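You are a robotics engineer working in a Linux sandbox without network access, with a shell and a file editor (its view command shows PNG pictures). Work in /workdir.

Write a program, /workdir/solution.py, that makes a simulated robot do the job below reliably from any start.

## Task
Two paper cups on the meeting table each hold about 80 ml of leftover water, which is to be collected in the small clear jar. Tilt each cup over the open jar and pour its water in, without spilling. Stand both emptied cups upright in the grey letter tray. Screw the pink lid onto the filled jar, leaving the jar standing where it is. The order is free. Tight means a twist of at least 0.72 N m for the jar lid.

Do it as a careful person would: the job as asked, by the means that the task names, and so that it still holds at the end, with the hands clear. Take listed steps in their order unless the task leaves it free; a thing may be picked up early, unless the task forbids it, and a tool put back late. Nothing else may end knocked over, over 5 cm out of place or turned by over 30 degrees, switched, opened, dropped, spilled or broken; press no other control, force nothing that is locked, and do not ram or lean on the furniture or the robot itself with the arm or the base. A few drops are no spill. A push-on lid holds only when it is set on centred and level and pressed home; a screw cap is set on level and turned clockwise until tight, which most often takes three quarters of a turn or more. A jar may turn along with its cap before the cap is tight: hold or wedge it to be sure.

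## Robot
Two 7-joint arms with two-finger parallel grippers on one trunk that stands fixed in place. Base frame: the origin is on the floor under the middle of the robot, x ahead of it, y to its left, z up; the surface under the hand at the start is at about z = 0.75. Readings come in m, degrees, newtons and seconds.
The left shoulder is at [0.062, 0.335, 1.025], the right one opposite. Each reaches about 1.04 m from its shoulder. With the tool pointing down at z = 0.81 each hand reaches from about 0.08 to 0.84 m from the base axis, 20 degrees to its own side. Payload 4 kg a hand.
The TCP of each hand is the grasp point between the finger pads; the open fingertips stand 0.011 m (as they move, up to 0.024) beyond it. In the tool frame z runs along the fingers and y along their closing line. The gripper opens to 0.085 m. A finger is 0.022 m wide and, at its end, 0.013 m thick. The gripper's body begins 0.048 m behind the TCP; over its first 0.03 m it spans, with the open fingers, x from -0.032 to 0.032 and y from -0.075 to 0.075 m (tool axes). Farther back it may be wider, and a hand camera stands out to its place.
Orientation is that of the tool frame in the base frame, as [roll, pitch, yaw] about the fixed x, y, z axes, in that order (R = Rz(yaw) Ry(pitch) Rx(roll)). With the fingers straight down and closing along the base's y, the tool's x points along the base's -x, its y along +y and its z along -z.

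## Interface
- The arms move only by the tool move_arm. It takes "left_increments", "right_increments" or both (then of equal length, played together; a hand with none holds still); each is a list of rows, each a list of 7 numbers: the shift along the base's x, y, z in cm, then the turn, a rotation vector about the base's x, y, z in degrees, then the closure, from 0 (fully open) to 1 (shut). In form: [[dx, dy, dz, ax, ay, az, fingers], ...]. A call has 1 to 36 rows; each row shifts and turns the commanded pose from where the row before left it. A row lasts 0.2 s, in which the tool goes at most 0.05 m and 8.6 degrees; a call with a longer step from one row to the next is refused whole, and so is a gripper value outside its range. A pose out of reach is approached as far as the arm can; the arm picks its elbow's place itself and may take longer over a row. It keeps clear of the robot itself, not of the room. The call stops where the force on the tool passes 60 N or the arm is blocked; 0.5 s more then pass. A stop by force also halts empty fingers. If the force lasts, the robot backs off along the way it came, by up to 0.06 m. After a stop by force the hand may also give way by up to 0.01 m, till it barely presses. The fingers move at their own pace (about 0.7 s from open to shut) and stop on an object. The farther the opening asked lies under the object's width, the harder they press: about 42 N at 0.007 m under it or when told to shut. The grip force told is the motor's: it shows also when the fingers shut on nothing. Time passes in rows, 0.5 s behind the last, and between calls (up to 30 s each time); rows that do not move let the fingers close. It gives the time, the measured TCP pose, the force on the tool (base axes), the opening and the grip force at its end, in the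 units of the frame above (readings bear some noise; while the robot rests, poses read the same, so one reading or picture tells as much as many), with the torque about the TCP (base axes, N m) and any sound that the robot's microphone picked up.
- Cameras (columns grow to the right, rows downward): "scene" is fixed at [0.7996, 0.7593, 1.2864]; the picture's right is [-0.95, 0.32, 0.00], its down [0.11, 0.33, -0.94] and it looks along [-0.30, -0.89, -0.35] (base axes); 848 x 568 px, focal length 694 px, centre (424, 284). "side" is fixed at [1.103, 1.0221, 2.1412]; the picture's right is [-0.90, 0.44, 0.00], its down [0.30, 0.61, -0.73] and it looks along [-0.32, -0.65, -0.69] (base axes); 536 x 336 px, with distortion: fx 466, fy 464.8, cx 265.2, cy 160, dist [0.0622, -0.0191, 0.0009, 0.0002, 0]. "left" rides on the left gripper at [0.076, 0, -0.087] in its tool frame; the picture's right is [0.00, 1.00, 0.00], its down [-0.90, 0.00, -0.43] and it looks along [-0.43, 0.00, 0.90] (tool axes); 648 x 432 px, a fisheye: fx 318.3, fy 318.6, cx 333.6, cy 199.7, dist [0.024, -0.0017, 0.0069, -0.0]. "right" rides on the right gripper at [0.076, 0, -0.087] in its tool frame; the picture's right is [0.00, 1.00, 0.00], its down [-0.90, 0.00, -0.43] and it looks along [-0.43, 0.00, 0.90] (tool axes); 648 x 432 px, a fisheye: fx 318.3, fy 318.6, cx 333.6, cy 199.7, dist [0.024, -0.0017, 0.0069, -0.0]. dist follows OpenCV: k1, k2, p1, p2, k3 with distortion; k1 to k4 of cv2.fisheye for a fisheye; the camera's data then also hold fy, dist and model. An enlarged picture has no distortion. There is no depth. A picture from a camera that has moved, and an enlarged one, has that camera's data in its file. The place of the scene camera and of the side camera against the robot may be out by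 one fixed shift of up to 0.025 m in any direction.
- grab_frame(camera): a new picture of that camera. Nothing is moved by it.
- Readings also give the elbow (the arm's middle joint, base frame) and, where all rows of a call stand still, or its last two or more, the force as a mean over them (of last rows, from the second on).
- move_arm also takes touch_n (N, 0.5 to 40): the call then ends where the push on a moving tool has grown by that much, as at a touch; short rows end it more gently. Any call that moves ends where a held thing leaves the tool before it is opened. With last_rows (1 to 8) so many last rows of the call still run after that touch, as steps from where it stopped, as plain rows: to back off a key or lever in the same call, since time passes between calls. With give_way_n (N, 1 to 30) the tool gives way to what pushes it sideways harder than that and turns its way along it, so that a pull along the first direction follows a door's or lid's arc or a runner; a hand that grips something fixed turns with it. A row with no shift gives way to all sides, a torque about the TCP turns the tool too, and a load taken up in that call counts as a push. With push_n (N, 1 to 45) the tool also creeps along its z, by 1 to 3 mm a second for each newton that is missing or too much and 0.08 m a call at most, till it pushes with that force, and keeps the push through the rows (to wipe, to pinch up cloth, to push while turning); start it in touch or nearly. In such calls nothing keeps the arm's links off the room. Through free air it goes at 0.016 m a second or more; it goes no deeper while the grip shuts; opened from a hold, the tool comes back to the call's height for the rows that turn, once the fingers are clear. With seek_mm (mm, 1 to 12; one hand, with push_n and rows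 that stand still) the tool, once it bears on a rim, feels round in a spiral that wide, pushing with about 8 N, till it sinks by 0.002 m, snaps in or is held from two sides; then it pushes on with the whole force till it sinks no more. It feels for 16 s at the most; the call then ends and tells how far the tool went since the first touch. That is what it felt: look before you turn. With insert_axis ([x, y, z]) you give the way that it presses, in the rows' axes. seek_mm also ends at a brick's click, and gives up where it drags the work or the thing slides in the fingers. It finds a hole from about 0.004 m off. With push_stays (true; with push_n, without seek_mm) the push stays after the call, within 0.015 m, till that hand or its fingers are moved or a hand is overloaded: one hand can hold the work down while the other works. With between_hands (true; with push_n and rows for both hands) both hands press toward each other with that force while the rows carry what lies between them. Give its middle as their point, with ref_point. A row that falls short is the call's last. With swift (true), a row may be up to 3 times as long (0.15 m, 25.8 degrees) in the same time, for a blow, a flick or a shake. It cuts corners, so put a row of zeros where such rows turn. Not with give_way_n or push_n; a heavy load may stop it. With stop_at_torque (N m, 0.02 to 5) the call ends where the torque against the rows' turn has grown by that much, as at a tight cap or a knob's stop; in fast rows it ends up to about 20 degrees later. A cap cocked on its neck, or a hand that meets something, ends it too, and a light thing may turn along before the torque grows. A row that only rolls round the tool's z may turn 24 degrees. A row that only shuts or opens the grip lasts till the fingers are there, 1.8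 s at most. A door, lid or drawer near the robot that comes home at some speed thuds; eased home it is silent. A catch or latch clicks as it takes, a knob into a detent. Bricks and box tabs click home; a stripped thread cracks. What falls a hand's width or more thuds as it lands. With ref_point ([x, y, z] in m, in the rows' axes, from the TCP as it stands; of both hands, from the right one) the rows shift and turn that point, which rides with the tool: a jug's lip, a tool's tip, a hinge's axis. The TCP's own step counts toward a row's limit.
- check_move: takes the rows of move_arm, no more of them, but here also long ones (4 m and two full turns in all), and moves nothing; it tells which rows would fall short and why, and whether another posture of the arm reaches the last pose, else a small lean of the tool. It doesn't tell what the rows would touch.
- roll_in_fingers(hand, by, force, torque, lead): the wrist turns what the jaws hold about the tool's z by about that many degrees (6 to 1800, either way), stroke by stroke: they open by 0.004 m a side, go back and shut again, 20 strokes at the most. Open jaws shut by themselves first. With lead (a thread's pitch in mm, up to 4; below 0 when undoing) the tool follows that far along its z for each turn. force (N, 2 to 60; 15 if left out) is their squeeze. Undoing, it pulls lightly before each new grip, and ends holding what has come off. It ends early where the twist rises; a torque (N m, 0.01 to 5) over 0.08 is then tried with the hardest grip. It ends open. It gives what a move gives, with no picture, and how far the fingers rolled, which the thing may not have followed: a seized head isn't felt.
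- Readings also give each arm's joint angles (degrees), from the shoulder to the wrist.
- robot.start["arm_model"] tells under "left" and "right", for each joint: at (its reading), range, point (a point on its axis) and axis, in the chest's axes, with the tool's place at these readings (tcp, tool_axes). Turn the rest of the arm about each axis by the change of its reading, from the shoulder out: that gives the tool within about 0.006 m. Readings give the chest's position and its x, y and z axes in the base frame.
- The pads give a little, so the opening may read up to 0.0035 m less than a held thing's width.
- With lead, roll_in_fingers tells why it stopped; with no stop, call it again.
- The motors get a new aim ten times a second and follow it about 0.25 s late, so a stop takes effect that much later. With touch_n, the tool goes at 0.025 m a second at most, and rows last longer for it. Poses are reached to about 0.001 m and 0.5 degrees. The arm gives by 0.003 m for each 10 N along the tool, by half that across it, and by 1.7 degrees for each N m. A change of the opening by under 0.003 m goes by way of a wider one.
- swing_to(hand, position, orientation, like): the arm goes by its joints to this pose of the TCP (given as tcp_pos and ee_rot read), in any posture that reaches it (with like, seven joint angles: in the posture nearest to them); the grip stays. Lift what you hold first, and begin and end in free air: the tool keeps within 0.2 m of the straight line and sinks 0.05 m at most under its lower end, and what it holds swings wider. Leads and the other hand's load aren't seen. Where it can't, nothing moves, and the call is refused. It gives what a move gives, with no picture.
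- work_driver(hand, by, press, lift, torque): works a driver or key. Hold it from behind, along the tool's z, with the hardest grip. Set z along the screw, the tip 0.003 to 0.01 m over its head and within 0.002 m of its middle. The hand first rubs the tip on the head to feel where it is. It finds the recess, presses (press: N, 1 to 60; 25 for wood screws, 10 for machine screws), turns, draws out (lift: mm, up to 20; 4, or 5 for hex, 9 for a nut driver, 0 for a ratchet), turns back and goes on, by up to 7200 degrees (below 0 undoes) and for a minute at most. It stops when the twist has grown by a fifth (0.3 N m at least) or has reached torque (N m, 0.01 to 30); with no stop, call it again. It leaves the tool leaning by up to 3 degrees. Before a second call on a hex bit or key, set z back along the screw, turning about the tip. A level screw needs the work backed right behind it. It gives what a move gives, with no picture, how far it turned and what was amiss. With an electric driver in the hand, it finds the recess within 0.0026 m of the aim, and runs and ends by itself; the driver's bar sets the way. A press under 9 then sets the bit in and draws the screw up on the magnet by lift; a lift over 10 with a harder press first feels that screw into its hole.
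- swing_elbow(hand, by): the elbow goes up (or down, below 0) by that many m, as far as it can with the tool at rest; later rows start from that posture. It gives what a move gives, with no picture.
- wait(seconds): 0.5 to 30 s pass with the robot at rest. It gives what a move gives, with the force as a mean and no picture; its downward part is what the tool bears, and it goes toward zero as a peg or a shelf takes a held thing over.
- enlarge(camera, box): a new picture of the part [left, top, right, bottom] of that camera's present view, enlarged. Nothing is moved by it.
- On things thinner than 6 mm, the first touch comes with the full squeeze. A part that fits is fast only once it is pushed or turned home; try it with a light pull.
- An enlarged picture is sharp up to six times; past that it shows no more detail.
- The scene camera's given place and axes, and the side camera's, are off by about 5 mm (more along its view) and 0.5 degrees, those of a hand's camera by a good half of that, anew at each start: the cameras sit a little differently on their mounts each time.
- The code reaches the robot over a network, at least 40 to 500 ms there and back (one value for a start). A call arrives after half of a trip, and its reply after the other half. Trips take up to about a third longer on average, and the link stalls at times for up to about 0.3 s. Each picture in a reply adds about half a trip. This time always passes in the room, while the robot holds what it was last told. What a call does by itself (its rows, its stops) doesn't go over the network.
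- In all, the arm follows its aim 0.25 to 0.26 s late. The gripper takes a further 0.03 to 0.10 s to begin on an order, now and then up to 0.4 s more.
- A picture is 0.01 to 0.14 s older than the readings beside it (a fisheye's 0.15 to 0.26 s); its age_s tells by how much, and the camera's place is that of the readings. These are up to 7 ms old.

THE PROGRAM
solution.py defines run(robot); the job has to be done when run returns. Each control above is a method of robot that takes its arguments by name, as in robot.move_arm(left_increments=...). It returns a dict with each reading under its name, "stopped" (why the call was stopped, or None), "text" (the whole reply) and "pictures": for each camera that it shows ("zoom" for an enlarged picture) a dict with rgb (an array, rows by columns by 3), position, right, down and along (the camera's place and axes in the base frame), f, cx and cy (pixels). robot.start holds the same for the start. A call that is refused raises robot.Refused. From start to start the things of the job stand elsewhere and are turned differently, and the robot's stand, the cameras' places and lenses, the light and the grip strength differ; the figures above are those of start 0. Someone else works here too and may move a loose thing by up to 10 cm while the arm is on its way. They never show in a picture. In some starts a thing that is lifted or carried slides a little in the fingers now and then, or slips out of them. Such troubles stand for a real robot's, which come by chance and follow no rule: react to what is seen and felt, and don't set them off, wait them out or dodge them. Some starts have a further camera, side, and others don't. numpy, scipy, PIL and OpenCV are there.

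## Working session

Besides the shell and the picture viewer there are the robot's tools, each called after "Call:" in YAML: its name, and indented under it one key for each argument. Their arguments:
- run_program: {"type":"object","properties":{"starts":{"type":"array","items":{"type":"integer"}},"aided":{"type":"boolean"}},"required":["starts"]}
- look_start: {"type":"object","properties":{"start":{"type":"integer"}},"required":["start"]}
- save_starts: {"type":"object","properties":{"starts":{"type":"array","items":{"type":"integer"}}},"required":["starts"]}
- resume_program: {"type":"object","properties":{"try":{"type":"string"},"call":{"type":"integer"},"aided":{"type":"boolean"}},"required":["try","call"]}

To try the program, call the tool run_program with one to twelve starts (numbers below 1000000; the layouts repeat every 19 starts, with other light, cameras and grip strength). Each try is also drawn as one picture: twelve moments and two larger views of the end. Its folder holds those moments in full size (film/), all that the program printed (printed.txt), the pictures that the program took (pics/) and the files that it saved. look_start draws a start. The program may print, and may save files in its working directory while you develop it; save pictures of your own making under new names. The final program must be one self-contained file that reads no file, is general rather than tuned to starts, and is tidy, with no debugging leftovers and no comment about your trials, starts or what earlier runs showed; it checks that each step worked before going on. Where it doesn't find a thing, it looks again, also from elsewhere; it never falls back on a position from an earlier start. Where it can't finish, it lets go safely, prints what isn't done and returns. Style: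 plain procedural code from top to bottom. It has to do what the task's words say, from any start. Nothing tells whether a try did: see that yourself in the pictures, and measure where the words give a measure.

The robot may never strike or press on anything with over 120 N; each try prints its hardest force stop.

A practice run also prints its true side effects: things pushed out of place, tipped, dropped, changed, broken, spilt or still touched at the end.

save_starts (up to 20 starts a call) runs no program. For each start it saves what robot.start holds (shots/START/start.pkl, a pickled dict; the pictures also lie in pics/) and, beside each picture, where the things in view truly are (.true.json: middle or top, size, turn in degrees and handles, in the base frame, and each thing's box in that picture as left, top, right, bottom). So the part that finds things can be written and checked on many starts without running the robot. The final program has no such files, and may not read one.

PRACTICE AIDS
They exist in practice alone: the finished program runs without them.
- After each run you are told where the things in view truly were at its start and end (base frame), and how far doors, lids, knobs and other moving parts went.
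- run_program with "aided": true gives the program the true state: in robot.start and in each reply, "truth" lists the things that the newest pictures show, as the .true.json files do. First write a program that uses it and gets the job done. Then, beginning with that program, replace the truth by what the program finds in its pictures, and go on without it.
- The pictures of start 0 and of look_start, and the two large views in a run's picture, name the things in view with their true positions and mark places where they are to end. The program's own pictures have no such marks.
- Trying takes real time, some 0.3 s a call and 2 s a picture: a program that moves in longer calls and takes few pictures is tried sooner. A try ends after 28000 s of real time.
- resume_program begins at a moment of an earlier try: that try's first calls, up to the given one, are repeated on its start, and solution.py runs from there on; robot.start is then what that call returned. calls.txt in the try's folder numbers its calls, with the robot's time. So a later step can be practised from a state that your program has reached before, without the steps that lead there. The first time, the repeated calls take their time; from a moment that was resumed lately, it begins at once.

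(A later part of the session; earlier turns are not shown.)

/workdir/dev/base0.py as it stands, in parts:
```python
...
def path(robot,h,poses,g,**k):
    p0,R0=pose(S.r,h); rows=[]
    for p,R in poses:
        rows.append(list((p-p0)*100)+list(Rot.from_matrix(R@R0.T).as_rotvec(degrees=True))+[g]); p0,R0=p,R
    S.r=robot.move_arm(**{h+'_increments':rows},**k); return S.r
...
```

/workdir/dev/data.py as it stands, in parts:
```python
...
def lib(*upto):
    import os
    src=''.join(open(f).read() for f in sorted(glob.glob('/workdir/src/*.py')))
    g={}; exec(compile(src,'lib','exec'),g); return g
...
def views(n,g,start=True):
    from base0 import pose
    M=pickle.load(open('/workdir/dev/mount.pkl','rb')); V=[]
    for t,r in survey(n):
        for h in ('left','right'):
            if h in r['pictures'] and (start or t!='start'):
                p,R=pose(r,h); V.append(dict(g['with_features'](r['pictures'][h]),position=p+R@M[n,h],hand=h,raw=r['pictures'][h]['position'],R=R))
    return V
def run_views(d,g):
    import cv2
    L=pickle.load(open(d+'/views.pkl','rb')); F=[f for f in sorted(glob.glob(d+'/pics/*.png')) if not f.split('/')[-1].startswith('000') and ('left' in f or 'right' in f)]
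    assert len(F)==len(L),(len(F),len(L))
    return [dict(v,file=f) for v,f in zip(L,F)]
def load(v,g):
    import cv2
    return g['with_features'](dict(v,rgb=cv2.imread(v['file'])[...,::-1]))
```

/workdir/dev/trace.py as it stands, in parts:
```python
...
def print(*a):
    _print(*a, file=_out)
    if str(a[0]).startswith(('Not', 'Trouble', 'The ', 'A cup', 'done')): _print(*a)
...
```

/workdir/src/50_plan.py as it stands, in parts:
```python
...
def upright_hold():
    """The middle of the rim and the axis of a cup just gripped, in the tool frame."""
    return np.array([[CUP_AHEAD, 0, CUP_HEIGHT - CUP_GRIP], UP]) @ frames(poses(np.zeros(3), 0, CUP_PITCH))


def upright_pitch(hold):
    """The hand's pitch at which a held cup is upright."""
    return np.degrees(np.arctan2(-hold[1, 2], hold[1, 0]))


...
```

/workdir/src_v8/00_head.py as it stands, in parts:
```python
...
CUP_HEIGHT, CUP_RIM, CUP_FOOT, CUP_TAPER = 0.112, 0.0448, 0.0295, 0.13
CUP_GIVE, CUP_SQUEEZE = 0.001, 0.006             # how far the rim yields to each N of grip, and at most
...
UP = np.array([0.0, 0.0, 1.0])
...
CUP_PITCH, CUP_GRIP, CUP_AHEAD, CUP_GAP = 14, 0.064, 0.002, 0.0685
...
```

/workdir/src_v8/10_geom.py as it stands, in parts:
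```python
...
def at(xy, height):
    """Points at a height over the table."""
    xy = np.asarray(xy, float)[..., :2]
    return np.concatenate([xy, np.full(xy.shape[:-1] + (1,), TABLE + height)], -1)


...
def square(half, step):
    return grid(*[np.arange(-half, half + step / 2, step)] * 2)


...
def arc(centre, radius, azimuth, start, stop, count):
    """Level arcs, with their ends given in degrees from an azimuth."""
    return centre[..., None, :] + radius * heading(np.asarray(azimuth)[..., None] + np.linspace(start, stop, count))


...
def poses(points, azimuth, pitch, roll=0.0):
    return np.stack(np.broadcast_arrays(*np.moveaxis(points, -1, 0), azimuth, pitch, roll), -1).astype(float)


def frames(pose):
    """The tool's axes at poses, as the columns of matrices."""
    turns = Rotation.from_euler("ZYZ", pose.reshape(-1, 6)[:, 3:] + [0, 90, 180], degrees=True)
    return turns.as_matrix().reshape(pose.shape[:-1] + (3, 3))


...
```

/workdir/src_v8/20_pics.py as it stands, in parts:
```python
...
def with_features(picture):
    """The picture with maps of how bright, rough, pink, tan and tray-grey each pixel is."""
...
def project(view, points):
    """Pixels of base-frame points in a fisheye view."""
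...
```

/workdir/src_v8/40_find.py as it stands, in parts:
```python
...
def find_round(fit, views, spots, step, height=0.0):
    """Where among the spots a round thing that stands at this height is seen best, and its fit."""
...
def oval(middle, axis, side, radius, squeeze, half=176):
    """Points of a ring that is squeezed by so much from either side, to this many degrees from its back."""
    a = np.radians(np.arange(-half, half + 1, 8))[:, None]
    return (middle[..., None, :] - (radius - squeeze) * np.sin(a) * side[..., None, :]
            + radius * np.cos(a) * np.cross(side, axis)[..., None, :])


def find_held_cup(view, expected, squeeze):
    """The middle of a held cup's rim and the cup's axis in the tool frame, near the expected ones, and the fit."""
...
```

View /workdir/v/a.png

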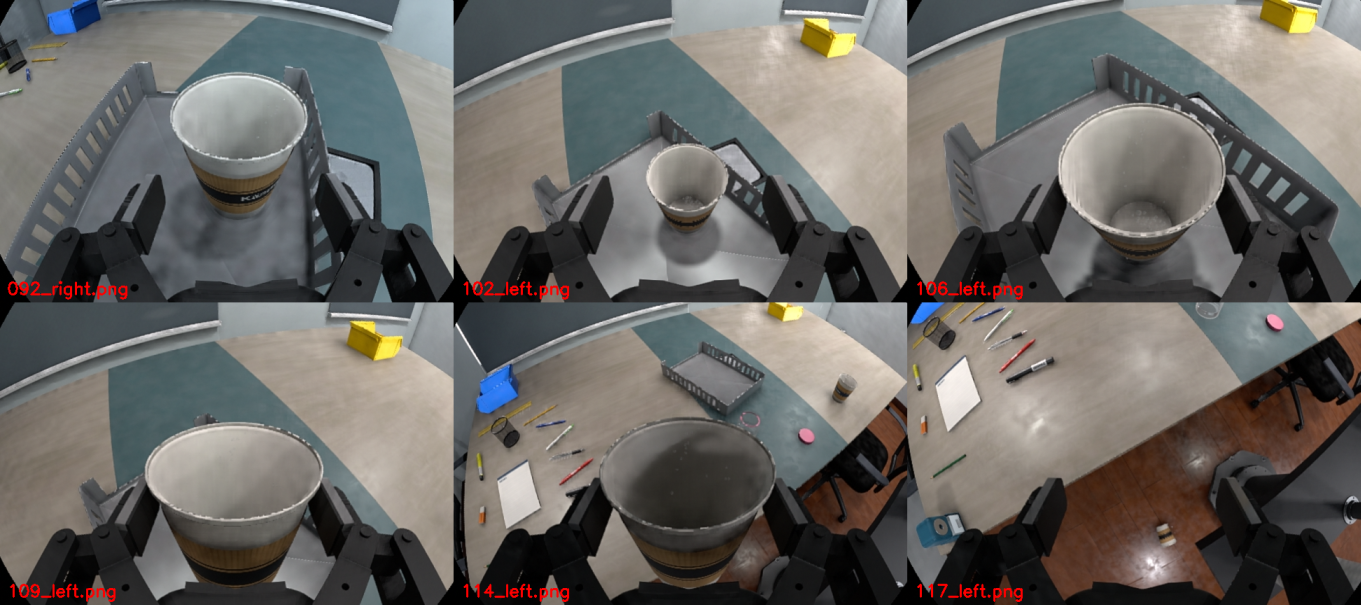

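```bash
cd /workdir; cat src/20_pics.py src/30_calib.py src/40_find.py; cat dev/t3.py | head -40; cat dev/ed.py
```

```text
# ---------------------------------------------------------------- pictures

def with_features(picture):
    """The picture with maps of how bright, rough, pink, tan and tray-grey each pixel is."""
    r, g, b = cv2.split(cv2.GaussianBlur(picture["rgb"].astype(np.float32), (0, 0), 0.6))
    total = r + g + b + 30
    light = np.log(total)
    bright = light > np.percentile(light, 70)
    red, blue = (hue - np.median(hue[bright]) for hue in ((r - g) / total, (b - g) / total))
    rough = np.tanh(cv2.GaussianBlur(np.abs(light - cv2.GaussianBlur(light, (0, 0), 2)), (0, 0), 1.5) / 0.03)
    return dict(picture, light=light, rough=rough, colour=cv2.merge([light, 5 * red, 5 * blue]),
                pink=np.minimum(red, 2 * blue), tan=np.minimum(red - blue, -3 * blue),
                grey=np.exp(-((red + 0.018) ** 2 + (blue - 0.03) ** 2) / 0.022 ** 2))


def project(view, points):
    """Pixels of base-frame points in a fisheye view."""
    axes = np.array([view["right"], view["down"], view["along"]])
    x, y, z = np.moveaxis((points - view["position"]) @ axes.T, -1, 0)
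    r = np.hypot(x, y) + 1e-9
    angle = np.arctan2(r, z)
    scale = angle * np.polyval([*view["dist"][::-1], 1], angle * angle) / r
    return np.stack([view["f"] * x * scale + view["cx"], view["fy"] * y * scale + view["cy"]], -1)


def sample(image, pixels):
    """The image's values at these pixels, NaN outside it."""
    flat = pixels.reshape(-1, 2).astype(np.float32)
    padded = np.pad(flat, ((0, -len(flat) % 1024), (0, 0))).reshape(-1, 1024, 2)
    values = cv2.remap(image, padded, None, cv2.INTER_LINEAR, borderValue=(np.nan,) * 4)
    return values.reshape(-1, *image.shape[2:])[:len(flat)].reshape(pixels.shape[:-1] + image.shape[2:])


def across(view, feature, curve, width):
    """A feature left of, on and right of curves (..., n, 3), about this many metres to either side."""
    reach = np.clip(width * view["f"] / length(curve[..., 0, :] - view["position"]).mean(), 1, 16)
    image = cv2.GaussianBlur(view[feature], (0, 0), 0.4 * reach)
    pixels = project(view, curve)
    left = unit(np.gradient(pixels, axis=-2))[..., ::-1] * [reach, -reach]
    return sample(image, pixels + left), sample(image, pixels), sample(image, pixels - left)


def steps(view, feature, curve, width, full):
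    """For each point of a curve, from -1 to 1, how much higher a feature is on its left."""
    left, _, right = across(view, feature, curve, width)
    return np.nan_to_num(np.tanh((left - right) / full))


def edges(view, curve, width, full):
    """For each point of a curve, from 0 to 1, how much the colour changes across it."""
    left, middle, right = across(view, "colour", curve, width)
    change = length(left - middle) + length(right - middle)
    return np.nan_to_num(np.tanh(change / full))


def ridges(view, feature, curve, width, full):
    """For each point of a curve, from 0 to 1, how much higher a feature is there than on both sides."""
    left, middle, right = across(view, feature, curve, width)
    return np.nan_to_num(np.tanh((middle - np.maximum(left, right)) / full)).clip(0)


def climb(score, tried, step, width, rounds=6):
    """The best of the tried rows, bettered on ever finer grids with ever sharper edges. Gives its score too."""
    offsets = grid(*[np.arange(-2, 3)] * len(step)) * step
    for i in range(rounds):
        best = tried[score(tried, width * 0.7 ** i).argmax()]
        tried = best + offsets * 0.55 ** (i + 1)
    return best, score(best[None], width * 0.5)[0]


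def camera_place(view):
    """Where a hand's camera sits in the tool frame, from the edges of the open finger pads. Gives the fit too."""
    c, s = np.cos(CAMERA_TILT), np.sin(CAMERA_TILT)
    view = dict(view, position=np.zeros(3), right=[0, 1, 0], down=[-c, 0, -s], along=[-s, 0, c])
    y = FULL_GAP / 2
    corners = np.array([[[0.011, y + 0.0055, 0.0071], [0.011, y + 0.001, 0.0071]],
                        [[0.006, y, 0.011], [-0.006, y, 0.011]],
                        [[-0.011, y, 0.005], [-0.011, y, -0.022]]])
    pad = line(corners[:, 0], corners[:, 1], 10)
    outline = np.concatenate([pad[:, ::-1], pad * [1, -1, 1]])

    def score(places, width):
        return steps(view, "light", outline - places[:, None, None], width, 1.0).mean((1, 2))

    return climb(score, CAMERA_MOUNT + grid(*[np.linspace(-0.0112, 0.0112, 17)] * 3), [0.0014] * 3, 0.0012)


# ---------------------------------------------------------------- finding things
# Each *_fit says, from about 0 to 1, how well a view shows the thing with its foot at each of some points.

def cup_fit(view, feet, width):
    """A white rim over a tan sleeve with a dark band."""
    facing = bearing(view["position"] - feet)

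    def girth(height, start, stop, count=8):
        return arc(feet + height * UP, CUP_FOOT + CUP_TAPER * height, facing, start, stop, count)

    sleeve = np.stack([girth(SLEEVE[0], -55, 55), girth(SLEEVE[1], 60, -60)], 1)
    band = np.stack([girth(BAND[0], 55, -55), girth(BAND[1], -55, 55)], 1)
    rim = arc(feet + CUP_HEIGHT * UP, CUP_RIM, facing, 0, 345, 24)
    return (0.5 * steps(view, "tan", sleeve, width, 0.08).mean((1, 2))
            + 0.2 * steps(view, "tan", band, width, 0.08).mean((1, 2)) + 0.3 * edges(view, rim, width, 0.3).mean(1))


def jar_fit(view, feet, width):
    """A thin pink ring round the neck."""
    return ridges(view, "pink", arc(feet + RING_HEIGHT * UP, RING_RADIUS, 0, 0, 350, 36), width + 0.003, 0.03).mean(1)


def lid_fit(view, feet, width):
    """A level pink disc, whose outline is its lower edge where the side faces the camera, else its upper one."""
    low = arc(feet, LID_RADIUS, 0, 0, 350, 36)
    facing = ((low - feet[:, None]) * (view["position"] - low)).sum(-1) > 0
    lower, upper = steps(view, "pink", np.stack([low, low + LID_HEIGHT * UP]), width, 0.1)
    return np.where(facing, lower, upper).mean(1)


def capped_fit(view, feet, width):
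    """The jar with the lid on it."""
    return lid_fit(view, feet + (LID_SEATED - 0.002) * UP, width)


def tray_fit(view, trays, width):
    """A grey box with a gap in its front, for rows of x, y, yaw."""
    low, high = (line(corners[:, [1, 2, 3, 5]], corners[:, [2, 3, 4, 0]], 14)[:, :, 1:-1]
                 for corners in (tray_outline(trays, TRAY_INSET), tray_outline(trays) + TRAY_WALL * UP))
    outward = np.cross(low[:, :, -1] - low[:, :, 0], high[:, :, 0] - low[:, :, 0])
    lower = ((outward * (view["position"] - low[:, :, 0])).sum(-1) > 0) | [False, False, False, True]
    outline = steps(view, "grey", np.where(lower[..., None, None], low, high), width, 0.5).mean((1, 2))
    return 0.7 * outline + edges(view, high, width, 0.4).mean(2) @ [0.12, 0.12, 0.12, -0.12]


def together(fit, views, rows, width):
    """The best fit in any of the views, where a far view counts less than a near one."""
    distances = [length(at(rows, 0) - view["position"]) for view in views]
    return np.max([fit(view, rows, width) * (1.1 - 0.3 * d) for view, d in zip(views, distances)], 0)


def showing(views, feature, height, spread, level, spots):
    """The spots that have a feature of at least this level within some pixels, in any view."""
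    kernel, points = np.ones((spread, spread), np.uint8), at(spots, height)
    values = [sample(cv2.dilate(cv2.blur(view[feature], (2, 2)), kernel), project(view, points)) for view in views]
    return spots[np.nan_to_num(values).max(0) > level]


def find_round(fit, views, spots, step, height=0.0):
    """Where among the spots a round thing that stands at this height is seen best, and its fit."""
    def score(xy, width):
        return together(fit, views, at(xy, height), width)

    if not len(spots):
        return np.zeros(2), 0.0
    rough = spots[score(spots, step).argmax()]
    best = climb(score, rough + square(4 * step, step / 3), [step / 3] * 2, 0.6 * step, rounds=4)[0]
    return best, score(best[None], 0.5 * step)[0]


def find_tray(views, spots, yaws, last=None):
    """The tray's x, y and yaw, and its fit. What the views leave open stays as it last was."""
    def score(rows, width):
        change = 0 if last is None else length((rows - last) * [1, 1, 0.003])
        return together(tray_fit, views, rows, width) - np.minimum(2 * change, 0.06)

    trays = np.array([[*spot, yaw] for spot in spots for yaw in yaws])
    starts = trays[np.argsort(-score(trays, 0.015))[:4]]
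    return max((climb(score, start[None], [0.015, 0.015, 6], 0.012) for start in starts), key=lambda found: found[1])


def find_table_edge(views, thing):
    """The table's near edge, as the azimuth of the way onto the table and the edge's distance from the base."""
    def score(lines, width):
        ahead, left = heading(lines[:, 0]), heading(lines[:, 0] + 90)
        middle = at(ahead * lines[:, 1:] + left * (left @ thing)[:, None], 0)
        edge = line(middle + 0.7 * left, middle - 0.7 * left, 50)
        behind = ahead @ thing > lines[:, 1]
        return behind * sum(steps(view, "light", edge, width, 0.6).mean(1) for view in views)

    return climb(score, grid(np.arange(-70, 71, 2), np.arange(0.05, 0.9, 0.015)), [2, 0.015], 0.02)[0]


def oval(middle, axis, side, radius, squeeze, half=176):
    """Points of a ring that is squeezed by so much from either side, to this many degrees from its back."""
    a = np.radians(np.arange(-half, half + 1, 8))[:, None]
    return (middle[..., None, :] - (radius - squeeze) * np.sin(a) * side[..., None, :]
            + radius * np.cos(a) * np.cross(side, axis)[..., None, :])


def find_held_cup(view, expected, squeeze):
    """The middle of a held cup's rim and the cup's axis in the tool frame, near the expected ones, and the fit."""
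    side, upright = view["axes"][:, 1], view["axes"] @ expected[1]
    ahead, pinch = np.cross(upright, side), view["tcp"] + view["axes"] @ expected[0] - (CUP_HEIGHT - CUP_GRIP) * upright
    heights = np.array([SLEEVE[1], BAND[1], BAND[0], SLEEVE[0]])[:, None]

    def placed(rows):
        axis = upright * np.cos(np.radians(rows[:, 3:])) + ahead * np.sin(np.radians(rows[:, 3:]))
        return pinch + rows[:, :2] @ [ahead, side] + (CUP_HEIGHT - CUP_GRIP + rows[:, 2:3]) * axis, axis

    def score(rows, width):
        middle, axis = placed(rows)
        rim = oval(middle - 0.0015 * axis, axis, side, CUP_RIM, squeeze)
        girths = oval(middle[:, None] - (CUP_HEIGHT - heights) * axis[:, None], axis[:, None], side,
                      CUP_FOOT + CUP_TAPER * heights[:, None], squeeze, 64)
        return (0.6 * ridges(view, "rough", rim, width + 0.0035, 0.4).mean(1) - np.abs(rows) @ [3, 0, 0, 0.001]
                + steps(view, "tan", girths, width, 0.08).mean(2) @ [0.26, -0.12, 0.12, -0.1])

    near = grid(np.linspace(-0.006, 0.018, 9), [0], np.linspace(-0.04, 0.05, 46), np.linspace(-20, 28, 13))
    best, fit = climb(score, near, [0.003, 0.001, 0.002, 3], 0.002)
    middle, axis = placed(best[None])
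    return np.concatenate([middle - view["tcp"], axis]) @ view["axes"], fit


def tipped_axis(cups, height):
    """A point on the axis of tipped cups, and that axis, for rows of x, y, the mouth's azimuth and the tilt."""
    sin, cos = np.sin(np.radians(cups[..., 3:])), np.cos(np.radians(cups[..., 3:]))
    axis = sin * heading(cups[..., 2]) + cos * UP
    return at(cups, TRAY_FLOOR / 2) + (CUP_FOOT * sin + CUP_GRIP * cos) * UP + (height - CUP_GRIP) * axis, axis


def tipped_fit(view, cups, width):
    """A cup that lies or leans: the edges of its sleeve and band, the sleeve's flanks, and its rim."""
    heights = np.array([SLEEVE[1], BAND[1], BAND[0], SLEEVE[0], 0.08, 0.068, 0.038, 0.027, CUP_HEIGHT])[:, None]
    middles, axis = tipped_axis(cups[:, None], heights)
    side = unit(np.cross(axis, view["position"] - middles))
    girths = oval(middles, axis, side, CUP_FOOT + CUP_TAPER * heights[:, None], 0, 88)
    flanks = np.stack([girths[:, 4:8, -1], girths[:, 7:3:-1, 0]], 1)
    return (steps(view, "tan", girths[:, :4, 3:-3:2], width, 0.08).mean(2) @ [0.2, -0.12, 0.12, -0.16]
            + 0.25 * steps(view, "tan", flanks, width, 0.08).mean((1, 2))
            + 0.15 * edges(view, girths[:, 8, ::2], width, 0.3).mean(1))


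def find_tipped(views, spots):
    """A tipped cup's x, y, azimuth and tilt, and its fit. Its two ends look much alike, so all ways round are tried."""
    def score(rows, width):
        return together(tipped_fit, views, rows, width) - ((rows[:, 3] < 30) | (rows[:, 3] > CUP_LYING))

    def best_toward(azimuth):
        cups = [[*spot, azimuth + turn, tilt] for spot in spots for turn in (-20, 0, 20) for tilt in (45, CUP_LYING)]
        return climb(score, np.array(cups), [0.012, 0.012, 15, 15], 0.008)

    if not len(spots):
        return np.zeros(4), 0.0
    return max(map(best_toward, range(-150, 180, 60)), key=lambda found: found[1])


def find_lid(view, guess):
    """The middle of a level lid's lower edge, near a guess, and the fit."""
    near = guess + grid(*[np.linspace(-0.016, 0.016, 9)] * 2, np.linspace(-0.012, 0.028, 11))
    return climb(lambda feet, width: lid_fit(view, feet, width), near, [0.004] * 3, 0.003, rounds=8)


def hollow_side_up(view, foot):
    """Whether a lid shows a rim that is brighter than the wall inside it."""
    rings = [arc(foot + LID_HEIGHT * UP, radius, 0, 0, 350, 36) for radius in np.linspace(0.02, 0.032, 25)]
    light = sample(view["light"], project(view, np.array(rings)))
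    return np.median((light - np.minimum.accumulate(light))[10:].max(0)) > 0.32
import sys,time; sys.path[:0]=['dev','.']
from data import *; G=lib(); globals().update(G)
np.set_printoptions(suppress=True,linewidth=200,precision=2)
def mkjob(n):
    T=truth(n); az=45 if n%19 in (15,16) else 0; job=new_job(SimpleNamespace(start=None))
    for c,p in zip(job.cups,T['cups']): c.at=p
    job.jar.at,job.lid.at,job.tray.at,job.edge=T['jar'],T['lid'],T['tray'],(az,heading(az)[:2]@T['lid']-.12)
    return job
if __name__=='__main__':
  for n in range(19):
    job=mkjob(n); s=f'{n}'
    for c in job.cups: c.at=None
    h,p=best_for_lid(job)
    P,E=grip_plans(job,OTHER[h],job.jar); print(n,h,p,'pick %.1f hold %.1f'%(lid_plans(job,h,p)[1].min(),E.min()),'az',P[E.argmin(),0,3].round(),'stroke',6*len(stroke(job,h,p,P[E.argmin(),-1])))
import re
def sub(f,a,b,n=1):
    s=open('/workdir/src/'+f).read(); assert s.count(a)>=1,(f,a); open('/workdir/src/'+f,'w').write(s.replace(a,b) if n==0 else s.replace(a,b,n))
def fun(f,name,new):
    s=open('/workdir/src/'+f).read()+'\n\n'; m=re.search(r'^def '+name+r'\(.*?\n\n\n',s,flags=re.S|re.M); assert m,(f,name)
    s=s[:m.start()]+(new.strip('\n')+'\n\n\n' if new else '')+s[m.end():]; open('/workdir/src/'+f,'w').write(s.rstrip('\n')+'\n')
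```

```bash
cd /workdir; cat dev/data.py | head -40; cat > dev/t50.py <<'EOF'
import sys; sys.path[:0]=['dev','.']
from data import *; G=lib(); globals().update(G)
import pickle,cv2
np.set_printoptions(suppress=True,linewidth=200,precision=3)
L=pickle.load(open('runs/041_start1/views.pkl','rb'))
for i,f in ((29,'102_left'),(31,'106_left'),(32,'109_left')):
    v=with_features(dict(L[i],rgb=cv2.imread(f'runs/041_start1/pics/{f}.png')[...,::-1].copy()))
    last=np.array([1.0053,-.0136])
    p,fit=find_round(cup_fit,[v],last+square(.12,.006),.006,.004)
    print(f,p,fit,'tcp',v['tcp'], 'held', find_held_cup(v,upright_hold(),0))
    if i==31:
        im=v['rgb'].copy()
        for q,c in ((p,(255,0,0)),(last,(0,255,0))):
            for h,r in ((CUP_HEIGHT,CUP_RIM),(0,CUP_FOOT)):
                cv2.polylines(im,[project(v,arc(at(q,h+.004),r,0,0,360,60)).astype(np.int32)],1,c)
        cv2.imwrite('v/a.png',cv2.resize(im[...,::-1],None,fx=1.5,fy=1.5))
EOF
python dev/t50.py
```

```text
import pickle, glob, json, numpy as np
def lib(*upto):
    import os
    src=''.join(open(f).read() for f in sorted(glob.glob('/workdir/src/*.py')))
    g={}; exec(compile(src,'lib','exec'),g); return g
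def truth(n):
    T={}
    for f in glob.glob(f'/workdir/shots/{n%19}/pics/*.true.json'):
        for o in json.load(open(f))['things']:
            if 'top' in o: T['tray']=np.array([*o['top'][:2],o['yaw']])
            elif 'cup' in o['name']: T.setdefault('cups',set()).add(tuple(o['centre'][:2]))
            elif o['name']=='jar lid': T['lid']=np.array(o['centre'][:2])
            elif o['name']=='plastic jar': T['jar']=np.array(o['centre'][:2])
    T['cups']=np.array(sorted(T['cups']))
    if 'lid' not in T: T['lid']=np.array({5:(.67,-.1),6:(.62,-.1),14:(.62,-.05)}[n%19])
    return T
def survey(n):
    return pickle.load(open(glob.glob(f'/workdir/runs/0[01][09]_start{n}/log.pkl')[0],'rb'))
def views(n,g,start=True):
    from base0 import pose
    M=pickle.load(open('/workdir/dev/mount.pkl','rb')); V=[]
    for t,r in survey(n):
        for h in ('left','right'):
            if h in r['pictures'] and (start or t!='start'):
                p,R=pose(r,h); V.append(dict(g['with_features'](r['pictures'][h]),position=p+R@M[n,h],hand=h,raw=r['pictures'][h]['position'],R=R))
    return V
def run_views(d,g):
    import cv2
    L=pickle.load(open(d+'/views.pkl','rb')); F=[f for f in sorted(glob.glob(d+'/pics/*.png')) if not f.split('/')[-1].startswith('000') and ('left' in f or 'right' in f)]
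    assert len(F)==len(L),(len(F),len(L))
    return [dict(v,file=f) for v,f in zip(L,F)]
def load(v,g):
    import cv2
    return g['with_features'](dict(v,rgb=cv2.imread(v['file'])[...,::-1]))
102_left [ 1.005 -0.014] 0.6376084009939031 tcp [0.927 0.024 0.969] held (array([[ 0.075, -0.001, -0.016],
       [ 0.98 ,  0.   , -0.198]]), np.float64(0.17140503656452777))
106_left [0.947 0.014] 0.4270995705272191 tcp [0.926 0.024 0.856] held (array([[ 0.016,  0.001, -0.004],
       [ 0.844,  0.   , -0.537]]), np.float64(0.2001935219701123))
109_left [ 0.897 -0.131] 0.32306361964225105 tcp [0.927 0.024 0.97 ] held (array([[ 0.019,  0.   ,  0.018],
       [ 1.   ,  0.   , -0.013]]), np.float64(0.6705477027637863))
```

View /workdir/v/a.png

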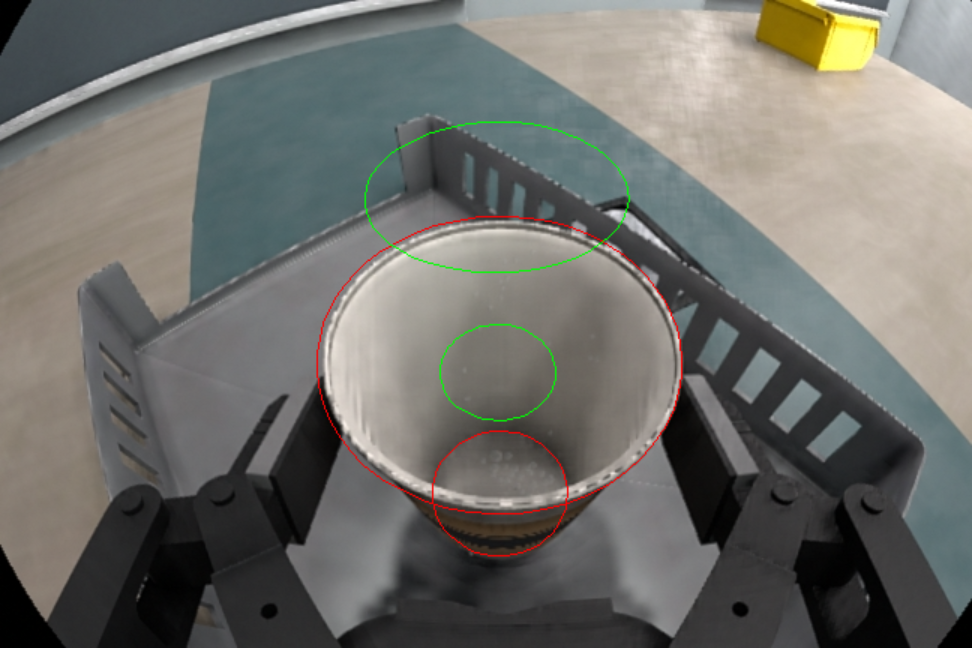

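```bash
cd /workdir; for f in runs/0[234]*/trace.txt; do if grep -q "MOVED cup" $f; then echo "== $f"; grep -B2 -A1 "MOVED cup" $f | cut -c1-130 | head -8; fi; done 2>/dev/null | head -150
```

```text
== runs/021_start136/trace.txt
235.3 CHAOS cup140314848397152 [0.492 0.374]
240.1 plan right [ 0.49  0.37  0.81 58.75 14.    0.  ] effort 0.2 best 0.2
   MOVED cup [0.492 0.374] [0.532 0.297]
240.1 as_planned False [('cup', array([0.5323, 0.2968]))]
== runs/021_start137/trace.txt
73.4 CHAOS cup140364016681936 [0.632 0.091]
78.2 plan right [ 0.63  0.09  0.81  6.79 14.    0.  ] effort 0.5 best 0.5
   MOVED cup [0.632 0.091] [0.554 0.104]
78.2 as_planned False [('cup', array([0.5543, 0.1041]))]
== runs/021_start138/trace.txt
73.4 CHAOS cup140355358214032 [ 0.655 -0.335]
80.2 plan right [  0.65  -0.33   0.81 -48.04  14.     0.  ] effort 1.1 best 1.1
   MOVED cup [ 0.655 -0.335] [ 0.695 -0.346]
80.2 as_planned False [('cup', array([ 0.695 , -0.3462]))]
--
215.5 CHAOS cup140355432269904 [0.819 0.235]
219.5 plan left [  0.82   0.24   0.81 -31.55  14.     0.  ] effort 0.3 best 0.3
   MOVED cup [0.819 0.235] [0.888 0.239]
== runs/021_start139/trace.txt
75.1 CHAOS cup140434636902112 [0.67  0.198]
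82.5 plan right [ 0.67  0.2   0.81 95.26 14.    0.  ] effort 2.5 best 2.5
   MOVED cup [0.67  0.198] [0.731 0.201]
82.5 as_planned False [('cup', array([0.7311, 0.2011]))]
--
235.1 CHAOS cup140434640219408 [ 0.699 -0.334]
240.8 plan right [ 0.7  -0.34  0.81 42.08 14.    0.  ] effort 0.8 best 0.8
   MOVED cup [ 0.699 -0.334] [ 0.648 -0.407]
== runs/021_start140/trace.txt
92.2 as_planned False [('cup', array([ 0.5132, -0.3342]))]
104.6 plan left [  0.51  -0.33   0.81 -32.01  14.     0.  ] effort 0.4 best 0.4
   MOVED cup [ 0.513 -0.334] [ 0.499 -0.321]
104.6 as_planned False [('cup', array([ 0.4989, -0.3207]))]
--
239.6 CHAOS cup139888361097296 [0.589 0.211]
242.8 plan right [ 0.59  0.21  0.81 -1.97 14.    0.  ] effort 1.4 best 1.4
   MOVED cup [0.589 0.211] [0.549 0.248]
== runs/021_start141/trace.txt
233.2 CHAOS cup140293417663168 [0.561 0.215]
241.1 plan right [ 0.56  0.21  0.81 23.77 14.    0.  ] effort 0.4 best 0.4
   MOVED cup [0.561 0.215] [0.605 0.142]
241.1 as_planned False [('cup', array([0.6049, 0.1421]))]
== runs/021_start142/trace.txt
70.9 CHAOS cup140188957445760 [0.647 0.328]
75.0 plan right [ 0.65  0.33  0.81 48.55 14.    0.  ] effort 0.1 best 0.1
   MOVED cup [0.647 0.328] [0.626 0.376]
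75.0 as_planned False [('cup', array([0.6258, 0.3759]))]
--
293.2 CHAOS cup140188957445232 [ 0.666 -0.249]
302.4 plan right [ 0.66 -0.25  0.81 50.09 14.    0.  ] effort 0.9 best 0.9
   MOVED cup [ 0.666 -0.249] [ 0.657 -0.325]
== runs/021_start143/trace.txt
78.0 CHAOS cup140100036903600 [0.673 0.324]
83.7 plan right [ 0.67  0.32  0.81 47.18 14.    0.  ] effort 0.1 best 0.1
   MOVED cup [0.673 0.324] [0.622 0.265]
83.7 as_planned False [('cup', array([0.6222, 0.2645]))]
--
316.2 CHAOS cup140100036904128 [ 0.51 -0.49]
318.9 plan left [  0.51  -0.49   0.81 -61.48  14.     0.  ] effort 0.3 best 0.3
   MOVED cup [ 0.51 -0.49] [ 0.559 -0.457]
== runs/030_start9/trace.txt
498.7 plan right [ 0.76 -0.43  0.81 22.18 14.    0.  ] effort 0.5 best 0.5
498.7 as_planned True [('cup', array([ 0.7587, -0.4307]))]
   MOVED cup [ 0.759 -0.431] [ 0.843 -0.422]
507.6 plan right [ 0.84 -0.42  0.81 11.66 14.    0.  ] effort 0.3 best 0.3
== runs/031_start13/trace.txt
      true (array([  2.1,   4. , -18.6]), 16) pitch/roll [26.  0.]
355.0 STOP left stopped in row 11 (left hand): the force on the tool changed by as much as was asked; the  [  0.831  -0.118   0.83
   MOVED cup [ 0.817 -0.109] [ 0.802 -0.098]
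365.0 as_planned True [('cup', array([ 0.8019, -0.0984])), ('cup', array([ 0.8019, -0.0984]))]
== runs/031_start2/trace.txt
      true (array([ 3.1,  0.2, -9.3]), 0) pitch/roll [14.  0.]
726.3 plan right [ 0.78 -0.12  0.97 -7.8  27.88  0.  ] effort 26.1 best 26.1
   MOVED cup [ 0.933 -0.137] [ 0.911 -0.136]
726.3 as_planned True []
--
      true (array([ 3.5, -0.3, -8.6]), 14) pitch/roll [28.  0.]
737.3 STOP right stopped in row 9 (right hand): the force on the tool changed by as much as was asked; the  [ 0.853 -0.131  0.825 
   MOVED cup [ 0.911 -0.136] [ 0.956 -0.138]
== runs/031_start8/trace.txt
      true (array([ 3.7, -0. , -7.8]), 0) pitch/roll [14.  0.]
789.9 plan right [ 0.73 -0.28  0.97 12.64 27.5   0.  ] effort 26.0 best 26.0
   MOVED cup [ 0.878 -0.259] [ 0.866 -0.27 ]
789.9 as_planned True []
--
      true (array([ 6.7, -0.5, -7.3]), 5) pitch/roll [28.  0.]
805.0 plan right [ 0.82 -0.42  0.97 24.64 26.79  0.  ] effort 26.4 best 26.4
   MOVED cup [ 0.866 -0.27 ] [ 0.892 -0.258]
== runs/041_start9/trace.txt
384.4 hold right [1.7 0.  0.2] lean 12.9 fit 0.6 grip 0.07 5.2
387.8 STOP right stopped in row 10 (right hand): the force on the tool changed by as much as was asked; the [ 0.921 -0.111  0.822 
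   MOVED cup [ 1.026 -0.07 ] [ 1.031 -0.124]
397.0 as_planned False [('cup', array([ 0.9219, -0.1113])), ('cup', array([ 0.9219, -0.1113])), ('cup', array([ 1.0309, -0.1241]))
```

```bash
cd /workdir; sed -n 20,90p runs/041_start9/trace.txt | cut -c1-190; grep -l MOVED runs/*/trace.txt | tr '\n' ' '
```

```text
134.7 hold right [ 4.2  0.1 -1.5] lean 12.0 fit 0.72 grip 0.0704 4.8
134.7 hold right [ 4.2  0.1 -1.6] lean 12.0 fit 0.73 grip 0.0704 4.8
146.4 plan right [ 0.95 -0.09  0.97 14.98 12.03  0.  ] effort 1.9 best 1.9
146.4 as_planned True []
150.1 hold right [ 4.1  0.1 -1.2] lean 12.1 fit 0.69 grip 0.0704 4.9
155.7 hold right [ 3.8  0.1 -0.9] lean 12.1 fit 0.67 grip 0.0704 5.2
159.0 STOP right stopped in row 9 (right hand): the force on the tool changed by as much as was asked; the  [ 1.019 -0.07   0.819 15.089 12.086  0.   ] [-0.4, 0.5, 0.6]
The chaos marks the cup as fallen 168.0 [ 1.024 -0.069]
168.0 as_planned True [('cup', array([ 1.024 , -0.0693]))]
187.3 plan right [ 1.02 -0.07  0.82 15.44 14.    0.  ] effort 1.4 best 1.4
187.3 as_planned True [('cup', array([ 1.0234, -0.0687]))]
198.0 hold right [ 1.1  0.3 -0.6] lean 13.1 fit 0.65 grip 0.0704 5.2
198.0 hold right [ 1.1  0.4 -0.6] lean 13.1 fit 0.65 grip 0.0704 5.2
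206.8 plan right [ 0.95 -0.09  0.97 14.98 13.11  0.  ] effort 2.0 best 2.0
206.8 as_planned True []
210.3 hold right [ 1.8  0.2 -2. ] lean 12.8 fit 0.58 grip 0.0704 4.5
215.8 hold right [ 1.2  0.2 -0.8] lean 13.1 fit 0.64 grip 0.0704 5.0
219.1 STOP right stopped in row 10 (right hand): the force on the tool changed by as much as was asked; the [ 1.021 -0.071  0.819 14.993 12.876  0.   ] [0.7, 1.0, 0.7]
228.3 as_planned True [('cup', array([ 1.0244, -0.0703])), ('cup', array([ 1.0244, -0.0703]))]
249.3 plan left [  0.66  -0.31   0.81 -41.43  14.     0.  ] effort 0.1 best 0.1
249.3 as_planned True [('cup', array([ 0.6568, -0.3132]))]
260.2 hold left [ 4.2  0.  -2.2] lean 12.7 fit 0.75 grip 0.0695 4.6
260.2 hold left [ 4.2 -0.  -2.2] lean 12.7 fit 0.74 grip 0.0695 4.6
268.3 plan left [   0.68    0.02    0.91   -0.79   12.68 -112.04] effort 0.3 best 0.3
268.3 hold left [ 5.2  0.1 -2. ] lean 11.5 fit 0.75 grip 0.0695 4.7
272.1 as_planned True [('jar', array([0.6702, 0.0533]))]
278.4 hold left [ 5.3  0.1 -1.6] lean 11.6 fit 0.73 grip 0.0699 4.4
281.7 hold left [ 5.4  0.1 -1.8] lean 11.5 fit 0.69 grip 0.0699 4.3
weight 0.66
A cup is poured out: it got 0.66 N lighter.
303.6 hold left [ 5.1  0.1 -1.7] lean 11.5 fit 0.76 grip 0.0699 4.9
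303.6 hold left [ 5.2  0.1 -1.7] lean 11.5 fit 0.75 grip 0.0699 4.9
309.9 plan left [  0.83  -0.1    0.97 -12.52  19.53   0.  ] effort 1.5 best 1.5
309.9 as_planned True []
313.6 hold left [ 6.2  0.2 -0. ] lean 10.5 fit 0.78 grip 0.0697 4.4
319.1 hold left [ 6.5  0.  -0.2] lean 10.8 fit 0.69 grip 0.0697 3.6
322.5 STOP left stopped in row 10 (left hand): the force on the tool changed by as much as was asked; the  [  0.9    -0.118   0.82  -12.669  18.561   0.   ] [-0.3, -0.6, 0.1]
The chaos marks the cup as fallen 331.5 [ 0.9   -0.118]
331.5 as_planned True [('cup', array([ 0.8994, -0.1173])), ('cup', array([ 1.0237, -0.0696]))]
355.2 plan right [ 0.9  -0.12  0.82  2.57 14.    0.  ] effort 1.3 best 1.3
355.2 as_planned True [('cup', array([ 0.9005, -0.1181]))]
366.2 hold right [ 1.3  0.4 -2. ] lean 13.2 fit 0.62 grip 0.07 5.3
366.2 hold right [ 1.4  0.3 -2.2] lean 13.2 fit 0.62 grip 0.07 5.3
375.1 plan right [ 0.85 -0.13  0.97 14.98 21.18  0.  ] effort 1.0 best 1.0
375.1 as_planned True []
378.7 hold right [ 1.4  0.2 -2.2] lean 13.0 fit 0.66 grip 0.07 5.3
384.4 hold right [1.7 0.  0.2] lean 12.9 fit 0.6 grip 0.07 5.2
387.8 STOP right stopped in row 10 (right hand): the force on the tool changed by as much as was asked; the [ 0.921 -0.111  0.822 14.82  20.99   0.   ] [-0.2, 0.2, -0.2]
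   MOVED cup [ 1.026 -0.07 ] [ 1.031 -0.124]
397.0 as_planned False [('cup', array([ 0.9219, -0.1113])), ('cup', array([ 0.9219, -0.1113])), ('cup', array([ 1.0309, -0.1241]))]
The job is done.
runs/013_start19/trace.txt runs/014_start30/trace.txt runs/016_start102/trace.txt runs/019_start128/trace.txt runs/021_start136/trace.txt runs/021_start137/trace.txt runs/021_start138/trace.txt runs/021_start139/trace.txt runs/021_start140/trace.txt runs/021_start141/trace.txt runs/021_start142/trace.txt runs/021_start143/trace.txt runs/030_start9/trace.txt runs/031_start13/trace.txt runs/031_start2/trace.txt runs/031_start8/trace.txt runs/039_start232/trace.txt runs/041_start7/trace.txt runs/041_start9/trace.txt 
```

```bash
cd /workdir; grep -h "hold" runs/041_*/trace.txt | awk '{for(i=1;i<=NF;i++) if($i=="lean" && ($(i+1)>17 || $(i+3)<0.45)) print}' | cut -c1-100; cat > dev/t51.py <<'EOF'
import sys; sys.path[:0]=['dev','.']
from data import *; G=lib(); globals().update(G)
import cv2
np.set_printoptions(suppress=True,linewidth=200,precision=1)
def exp(pitch): return np.array([[CUP_AHEAD + 0.0007 * (pitch - CUP_PITCH), 0, CUP_HEIGHT - CUP_GRIP], UP]) @ frames(poses(np.zeros(3), 0, pitch))
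ims=[]
for d,t0,t1 in (('runs/041_start5',435,515),('runs/041_start1',635,730)):
    for v in run_views(d,G):
        if t0<v['t']<t1 and v['gap']<.08:
            w=load(v,G); F=frames(poses(np.zeros(3),0,29.))
            out=[]
            for e in (upright_hold(),exp(29.)):
                h,fit=find_held_cup(w,e,min(CUP_GIVE*v['force'],CUP_SQUEEZE))
                out+=[(h[0]-exp(29.)[0])@F.T*1e3,round(upright_pitch(h),1),round(fit,2)]
            print(v['t'],v['file'][-13:],*out)
            im=w['rgb'].copy(); m,a=h@v['axes'].T
            cv2.polylines(im,[project(w,oval(v['tcp']+m,a,v['axes'][:,1],CUP_RIM,.004)).astype(np.int32)],1,(255,0,0)); ims.append(im[...,::-1])
ims=ims[::3][:6]; ims+=[ims[0]*0]*(-len(ims)%3)
cv2.imwrite('v/a.png',cv2.resize(np.vstack([np.hstack(ims[i:i+3]) for i in range(0,len(ims),3)]),None,fx=.7,fy=.7,interpolation=cv2.INTER_AREA))
EOF
python dev/t51.py
```

```text
640.5 hold right [ 2.1 -0.1  3.4] lean 29.2 fit 0.32 grip 0.0686 4.3
640.5 hold right [ 1.9 -0.1  3.9] lean 28.0 fit 0.33 grip 0.0686 4.3
655.7 hold right [0. 0. 0.] lean 14.0 fit 0.22 grip 0.0686 4.3
655.7 hold right [0. 0. 0.] lean 14.0 fit 0.23 grip 0.0686 4.3
664.4 hold right [ 2.1 -0.4  3.2] lean 30.9 fit 0.26 grip 0.0686 4.3
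664.4 hold right [ 2.1 -0.5  3.2] lean 31.0 fit 0.25 grip 0.0686 4.3
672.8 hold right [0. 0. 0.] lean 14.0 fit 0.22 grip 0.0686 3.9
672.8 hold right [0. 0. 0.] lean 14.0 fit 0.23 grip 0.0686 3.9
680.9 hold right [ 2.3 -0.4  2.8] lean 31.2 fit 0.26 grip 0.0686 4.0
680.9 hold right [ 2.3 -0.6  2.9] lean 30.9 fit 0.26 grip 0.0686 4.0
688.8 hold right [0. 0. 0.] lean 14.0 fit 0.24 grip 0.0686 4.8
688.8 hold right [0. 0. 0.] lean 14.0 fit 0.24 grip 0.0686 4.8
697.2 hold right [ 2.  -0.5  3.7] lean 29.4 fit 0.26 grip 0.0686 4.4
697.2 hold right [ 2.1 -0.4  3.2] lean 30.8 fit 0.26 grip 0.0686 4.4
705.8 hold right [0. 0. 0.] lean 14.0 fit 0.22 grip 0.0686 4.3
705.8 hold right [0. 0. 0.] lean 14.0 fit 0.22 grip 0.0686 4.3
714.0 hold right [ 2.3 -0.6  2.9] lean 30.9 fit 0.26 grip 0.0686 4.0
720.4 hold right [0. 0. 0.] lean 14.0 fit 0.24 grip 0.0686 4.4
502.2 hold left [ 1.6 -0.1 -2.5] lean 21.5 fit 0.42 grip 0.0703 4.6
502.2 hold left [ 1.7 -0.3 -2.5] lean 21.4 fit 0.41 grip 0.0703 4.6
517.5 hold left [ 1.5 -0.3 -2.6] lean 21.5 fit 0.38 grip 0.0703 4.9
523.0 hold left [ 1.1  0.  -1.8] lean 21.6 fit 0.39 grip 0.0703 5.6
204.2 hold right [ 3.3 -0.4 -0.8] lean 20.8 fit 0.56 grip 0.07 4.7
204.2 hold right [ 3.4 -0.5 -1. ] lean 21.0 fit 0.55 grip 0.07 4.7
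217.8 hold right [ 3.3 -0.3 -0.7] lean 20.8 fit 0.46 grip 0.07 4.8
224.3 hold right [ 3.1 -0.3 -0.6] lean 20.8 fit 0.54 grip 0.07 4.9
372.6 hold right [-0.6 -0.5  0.7] lean 28.7 fit 0.26 grip 0.07 3.9
372.6 hold right [0. 0. 0.] lean 14.0 fit 0.25 grip 0.07 3.9
386.1 hold right [-0.6 -0.5  1. ] lean 28.2 fit 0.3 grip 0.07 4.4
386.1 hold right [-0.7 -0.5  1. ] lean 28.6 fit 0.3 grip 0.07 4.4
396.3 hold right [-0.7 -0.1  1.2] lean 28.3 fit 0.26 grip 0.07 4.1
402.2 hold right [15.6 -1.2 37.2] lean 6.0 fit 0.25 grip 0.07 3.8
402.2 hold right [15.5 -1.3 37.3] lean 6.0 fit 0.26 grip 0.07 3.8
418.9 hold right [-0.7 -0.4  0.7] lean 28.3 fit 0.34 grip 0.07 4.4
418.9 hold right [-0.7 -0.4  0.7] lean 28.3 fit 0.34 grip 0.07 4.4
444.1 hold right [0. 0. 0.] lean 14.0 fit 0.24 grip 0.07 3.8
444.1 hold right [0. 0. 0.] lean 14.0 fit 0.23 grip 0.07 3.8
454.6 hold right [-0.4 -0.5  0.7] lean 28.4 fit 0.29 grip 0.07 4.0
454.6 hold right [-0.4 -0.5  0.7] lean 28.4 fit 0.29 grip 0.07 4.0
465.5 hold right [-0.2 -0.2  2.5] lean 25.9 fit 0.27 grip 0.07 4.9
471.3 hold right [16.6  0.1 36.4] lean 5.6 fit 0.26 grip 0.07 4.2
471.3 hold right [16.2  0.3 36.4] lean 5.6 fit 0.26 grip 0.07 4.2
485.5 hold right [-0.6 -0.5  0.7] lean 28.6 fit 0.33 grip 0.07 4.2
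485.5 hold right [-0.4 -0.5  0.7] lean 28.4 fit 0.33 grip 0.07 4.2
507.6 hold right [-0.2 -0.3  1.9] lean 26.3 fit 0.33 grip 0.07 4.7
513.5 hold right [-0.7 -0.6  1.4] lean 27.9 fit 0.33 grip 0.07 4.5
196.6 hold right [ 2.5 -0.2 -1.4] lean 21.0 fit 0.57 grip 0.0707 3.8
196.6 hold right [ 2.4 -0.3 -1.3] lean 21.1 fit 0.57 grip 0.0707 3.8
213.5 hold right [ 2.4 -0.3 -1.1] lean 21.2 fit 0.53 grip 0.0707 4.2
218.8 hold right [ 1.8 -0.2 -0.7] lean 21.3 fit 0.57 grip 0.0707 4.6
439.7 252_right.png [ 1.7 -0.3 -1.4] 27.9 0.26 [ 1.7 -0.3 -1.5] 28.1 0.31
444.1 255_right.png [ 1.7 -0.3 -1.5] 28.5 0.24 [ 1.6 -0.3 -1.7] 29.2 0.28
444.1 256_right.png [ 1.8 -0.2 -1.5] 28.4 0.23 [ 1.7 -0.3 -1.4] 28.5 0.28
450.7 260_right.png [ 2.4 -0.3 -1.1] 26.2 0.23 [ 1.7 -0.5 -1.4] 28.4 0.27
454.6 263_right.png [ 1.7 -0.5 -1.3] 28.4 0.29 [ 1.6 -0.5 -1.3] 28.5 0.34
454.6 264_right.png [ 1.6 -0.5 -1.3] 28.4 0.29 [ 1.6 -0.5 -1.4] 28.5 0.34
461.6 269_right.png [ 1.5 -0.3 -1.4] 28.6 0.25 [ 1.5 -0.5 -1.5] 28.8 0.29
465.5 272_right.png [ 2.3 -0.2  0.3] 25.9 0.27 [ 1.4 -0.3 -0.1] 27.9 0.3
471.3 274_right.png [27.3  0.1 28.7] 5.6 0.26 [ 1.7 -0.3 -0.6] 28.1 0.32
471.3 275_right.png [27.   0.3 28.8] 5.6 0.26 [ 1.7 -0.3 -0.6] 28.1 0.31
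485.5 286_right.png [ 1.4 -0.5 -1.4] 28.6 0.33 [ 1.4 -0.5 -1.3] 28.6 0.37
485.5 287_right.png [ 1.7 -0.5 -1.4] 28.4 0.33 [ 1.6 -0.5 -1.3] 28.5 0.38
503.1 292_right.png [ 1.9 -0.2 -1.5] 28.0 0.33 [ 1.9 -0.2 -1.5] 28.0 0.38
507.6 295_right.png [ 2.2 -0.3 -0.2] 26.3 0.33 [ 1.8 -0.1 -1.1] 28.3 0.37
513.5 298_right.png [ 1.5 -0.6 -0.6] 27.9 0.33 [ 1.5 -0.6 -0.6] 28.0 0.37
640.5 355_right.png [ 4.7 -0.1  0.6] 29.2 0.32 [ 4.7 -0.1  0.6] 29.1 0.37
640.5 356_right.png [ 4.7 -0.1  1.1] 28.0 0.33 [ 4.6 -0.2  0.6] 29.5 0.37
652.6 361_right.png [ 5.1 -0.5 -0.4] 30.7 0.28 [ 5.  -0.5 -0.4] 30.7 0.33
655.7 364_right.png [ 4.6 -0.3  0.5] 29.2 0.22 [ 4.6 -0.4  0.5] 29.3 0.27
655.7 365_right.png [ 4.6 -0.4  0.3] 30.2 0.23 [ 4.6 -0.4  0.3] 30.2 0.27
661.1 369_right.png [ 5.  -0.6  0.9] 28.9 0.3 [ 4.8 -0.6  0.8] 29.1 0.35
664.4 372_right.png [ 4.7 -0.4  0.4] 30.9 0.26 [ 4.7 -0.4  0.4] 31.1 0.31
664.4 373_right.png [ 4.7 -0.5  0.4] 31.0 0.25 [ 4.7 -0.5  0.3] 31.1 0.3
669.5 377_right.png [ 4.5 -0.4  0.2] 30.3 0.29 [ 4.6 -0.4  0.3] 30.1 0.34
672.8 380_right.png [ 4.8 -0.3 -0.3] 31.3 0.22 [ 4.8 -0.3 -0.2] 31.2 0.27
672.8 381_right.png [ 4.6 -0.3 -0.4] 32.0 0.23 [ 4.7 -0.3 -0.4] 32.1 0.28
678.1 385_right.png [ 4.7 -0.6  0.9] 29.1 0.32 [ 4.8 -0.6  0.9] 29.0 0.36
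680.9 388_right.png [ 4.8 -0.4 -0.1] 31.2 0.26 [ 4.9 -0.4 -0.1] 31.2 0.3
680.9 389_right.png [ 4.8 -0.6  0.1] 30.9 0.26 [ 4.8 -0.5 -0. ] 31.0 0.31
685.8 393_right.png [ 4.9 -0.9 -0.8] 31.2 0.27 [ 5.  -0.9 -0.7] 31.2 0.32
688.8 397_right.png [ 4.4 -0.5  1.4] 29.4 0.24 [ 4.4 -0.5  1.3] 29.4 0.29
688.8 398_right.png [ 4.7 -0.4  1. ] 30.4 0.24 [ 4.6 -0.3  0.9] 30.7 0.29
694.1 402_right.png [ 4.7 -0.3  1.7] 28.2 0.32 [ 4.6 -0.3  1.7] 28.2 0.37
697.2 405_right.png [ 4.7 -0.5  1. ] 29.4 0.26 [ 4.8 -0.5  0.9] 29.3 0.31
697.2 406_right.png [ 4.7 -0.4  0.4] 30.8 0.26 [ 4.8 -0.5  0.4] 30.7 0.31
702.5 410_right.png [ 4.8 -0.4  0.2] 29.9 0.28 [ 4.7 -0.4  0.4] 29.8 0.33
705.8 413_right.png [ 4.7 -0.6  0.8] 28.0 0.22 [ 4.7 -0.6  0.3] 31.1 0.27
705.8 414_right.png [ 4.7 -0.6  0.2] 30.9 0.22 [ 4.6 -0.7  0.6] 29.2 0.27
710.7 418_right.png [ 4.9 -0.6  0.9] 29.1 0.31 [ 5.  -0.6  0.9] 29.0 0.36
714.0 421_right.png [ 4.8 -0.6  0.1] 30.9 0.26 [ 4.8 -0.5 -0.1] 31.1 0.31
720.4 423_right.png [ 4.6 -0.7  1.5] 28.0 0.24 [ 4.7 -0.6  1. ] 29.5 0.29
```

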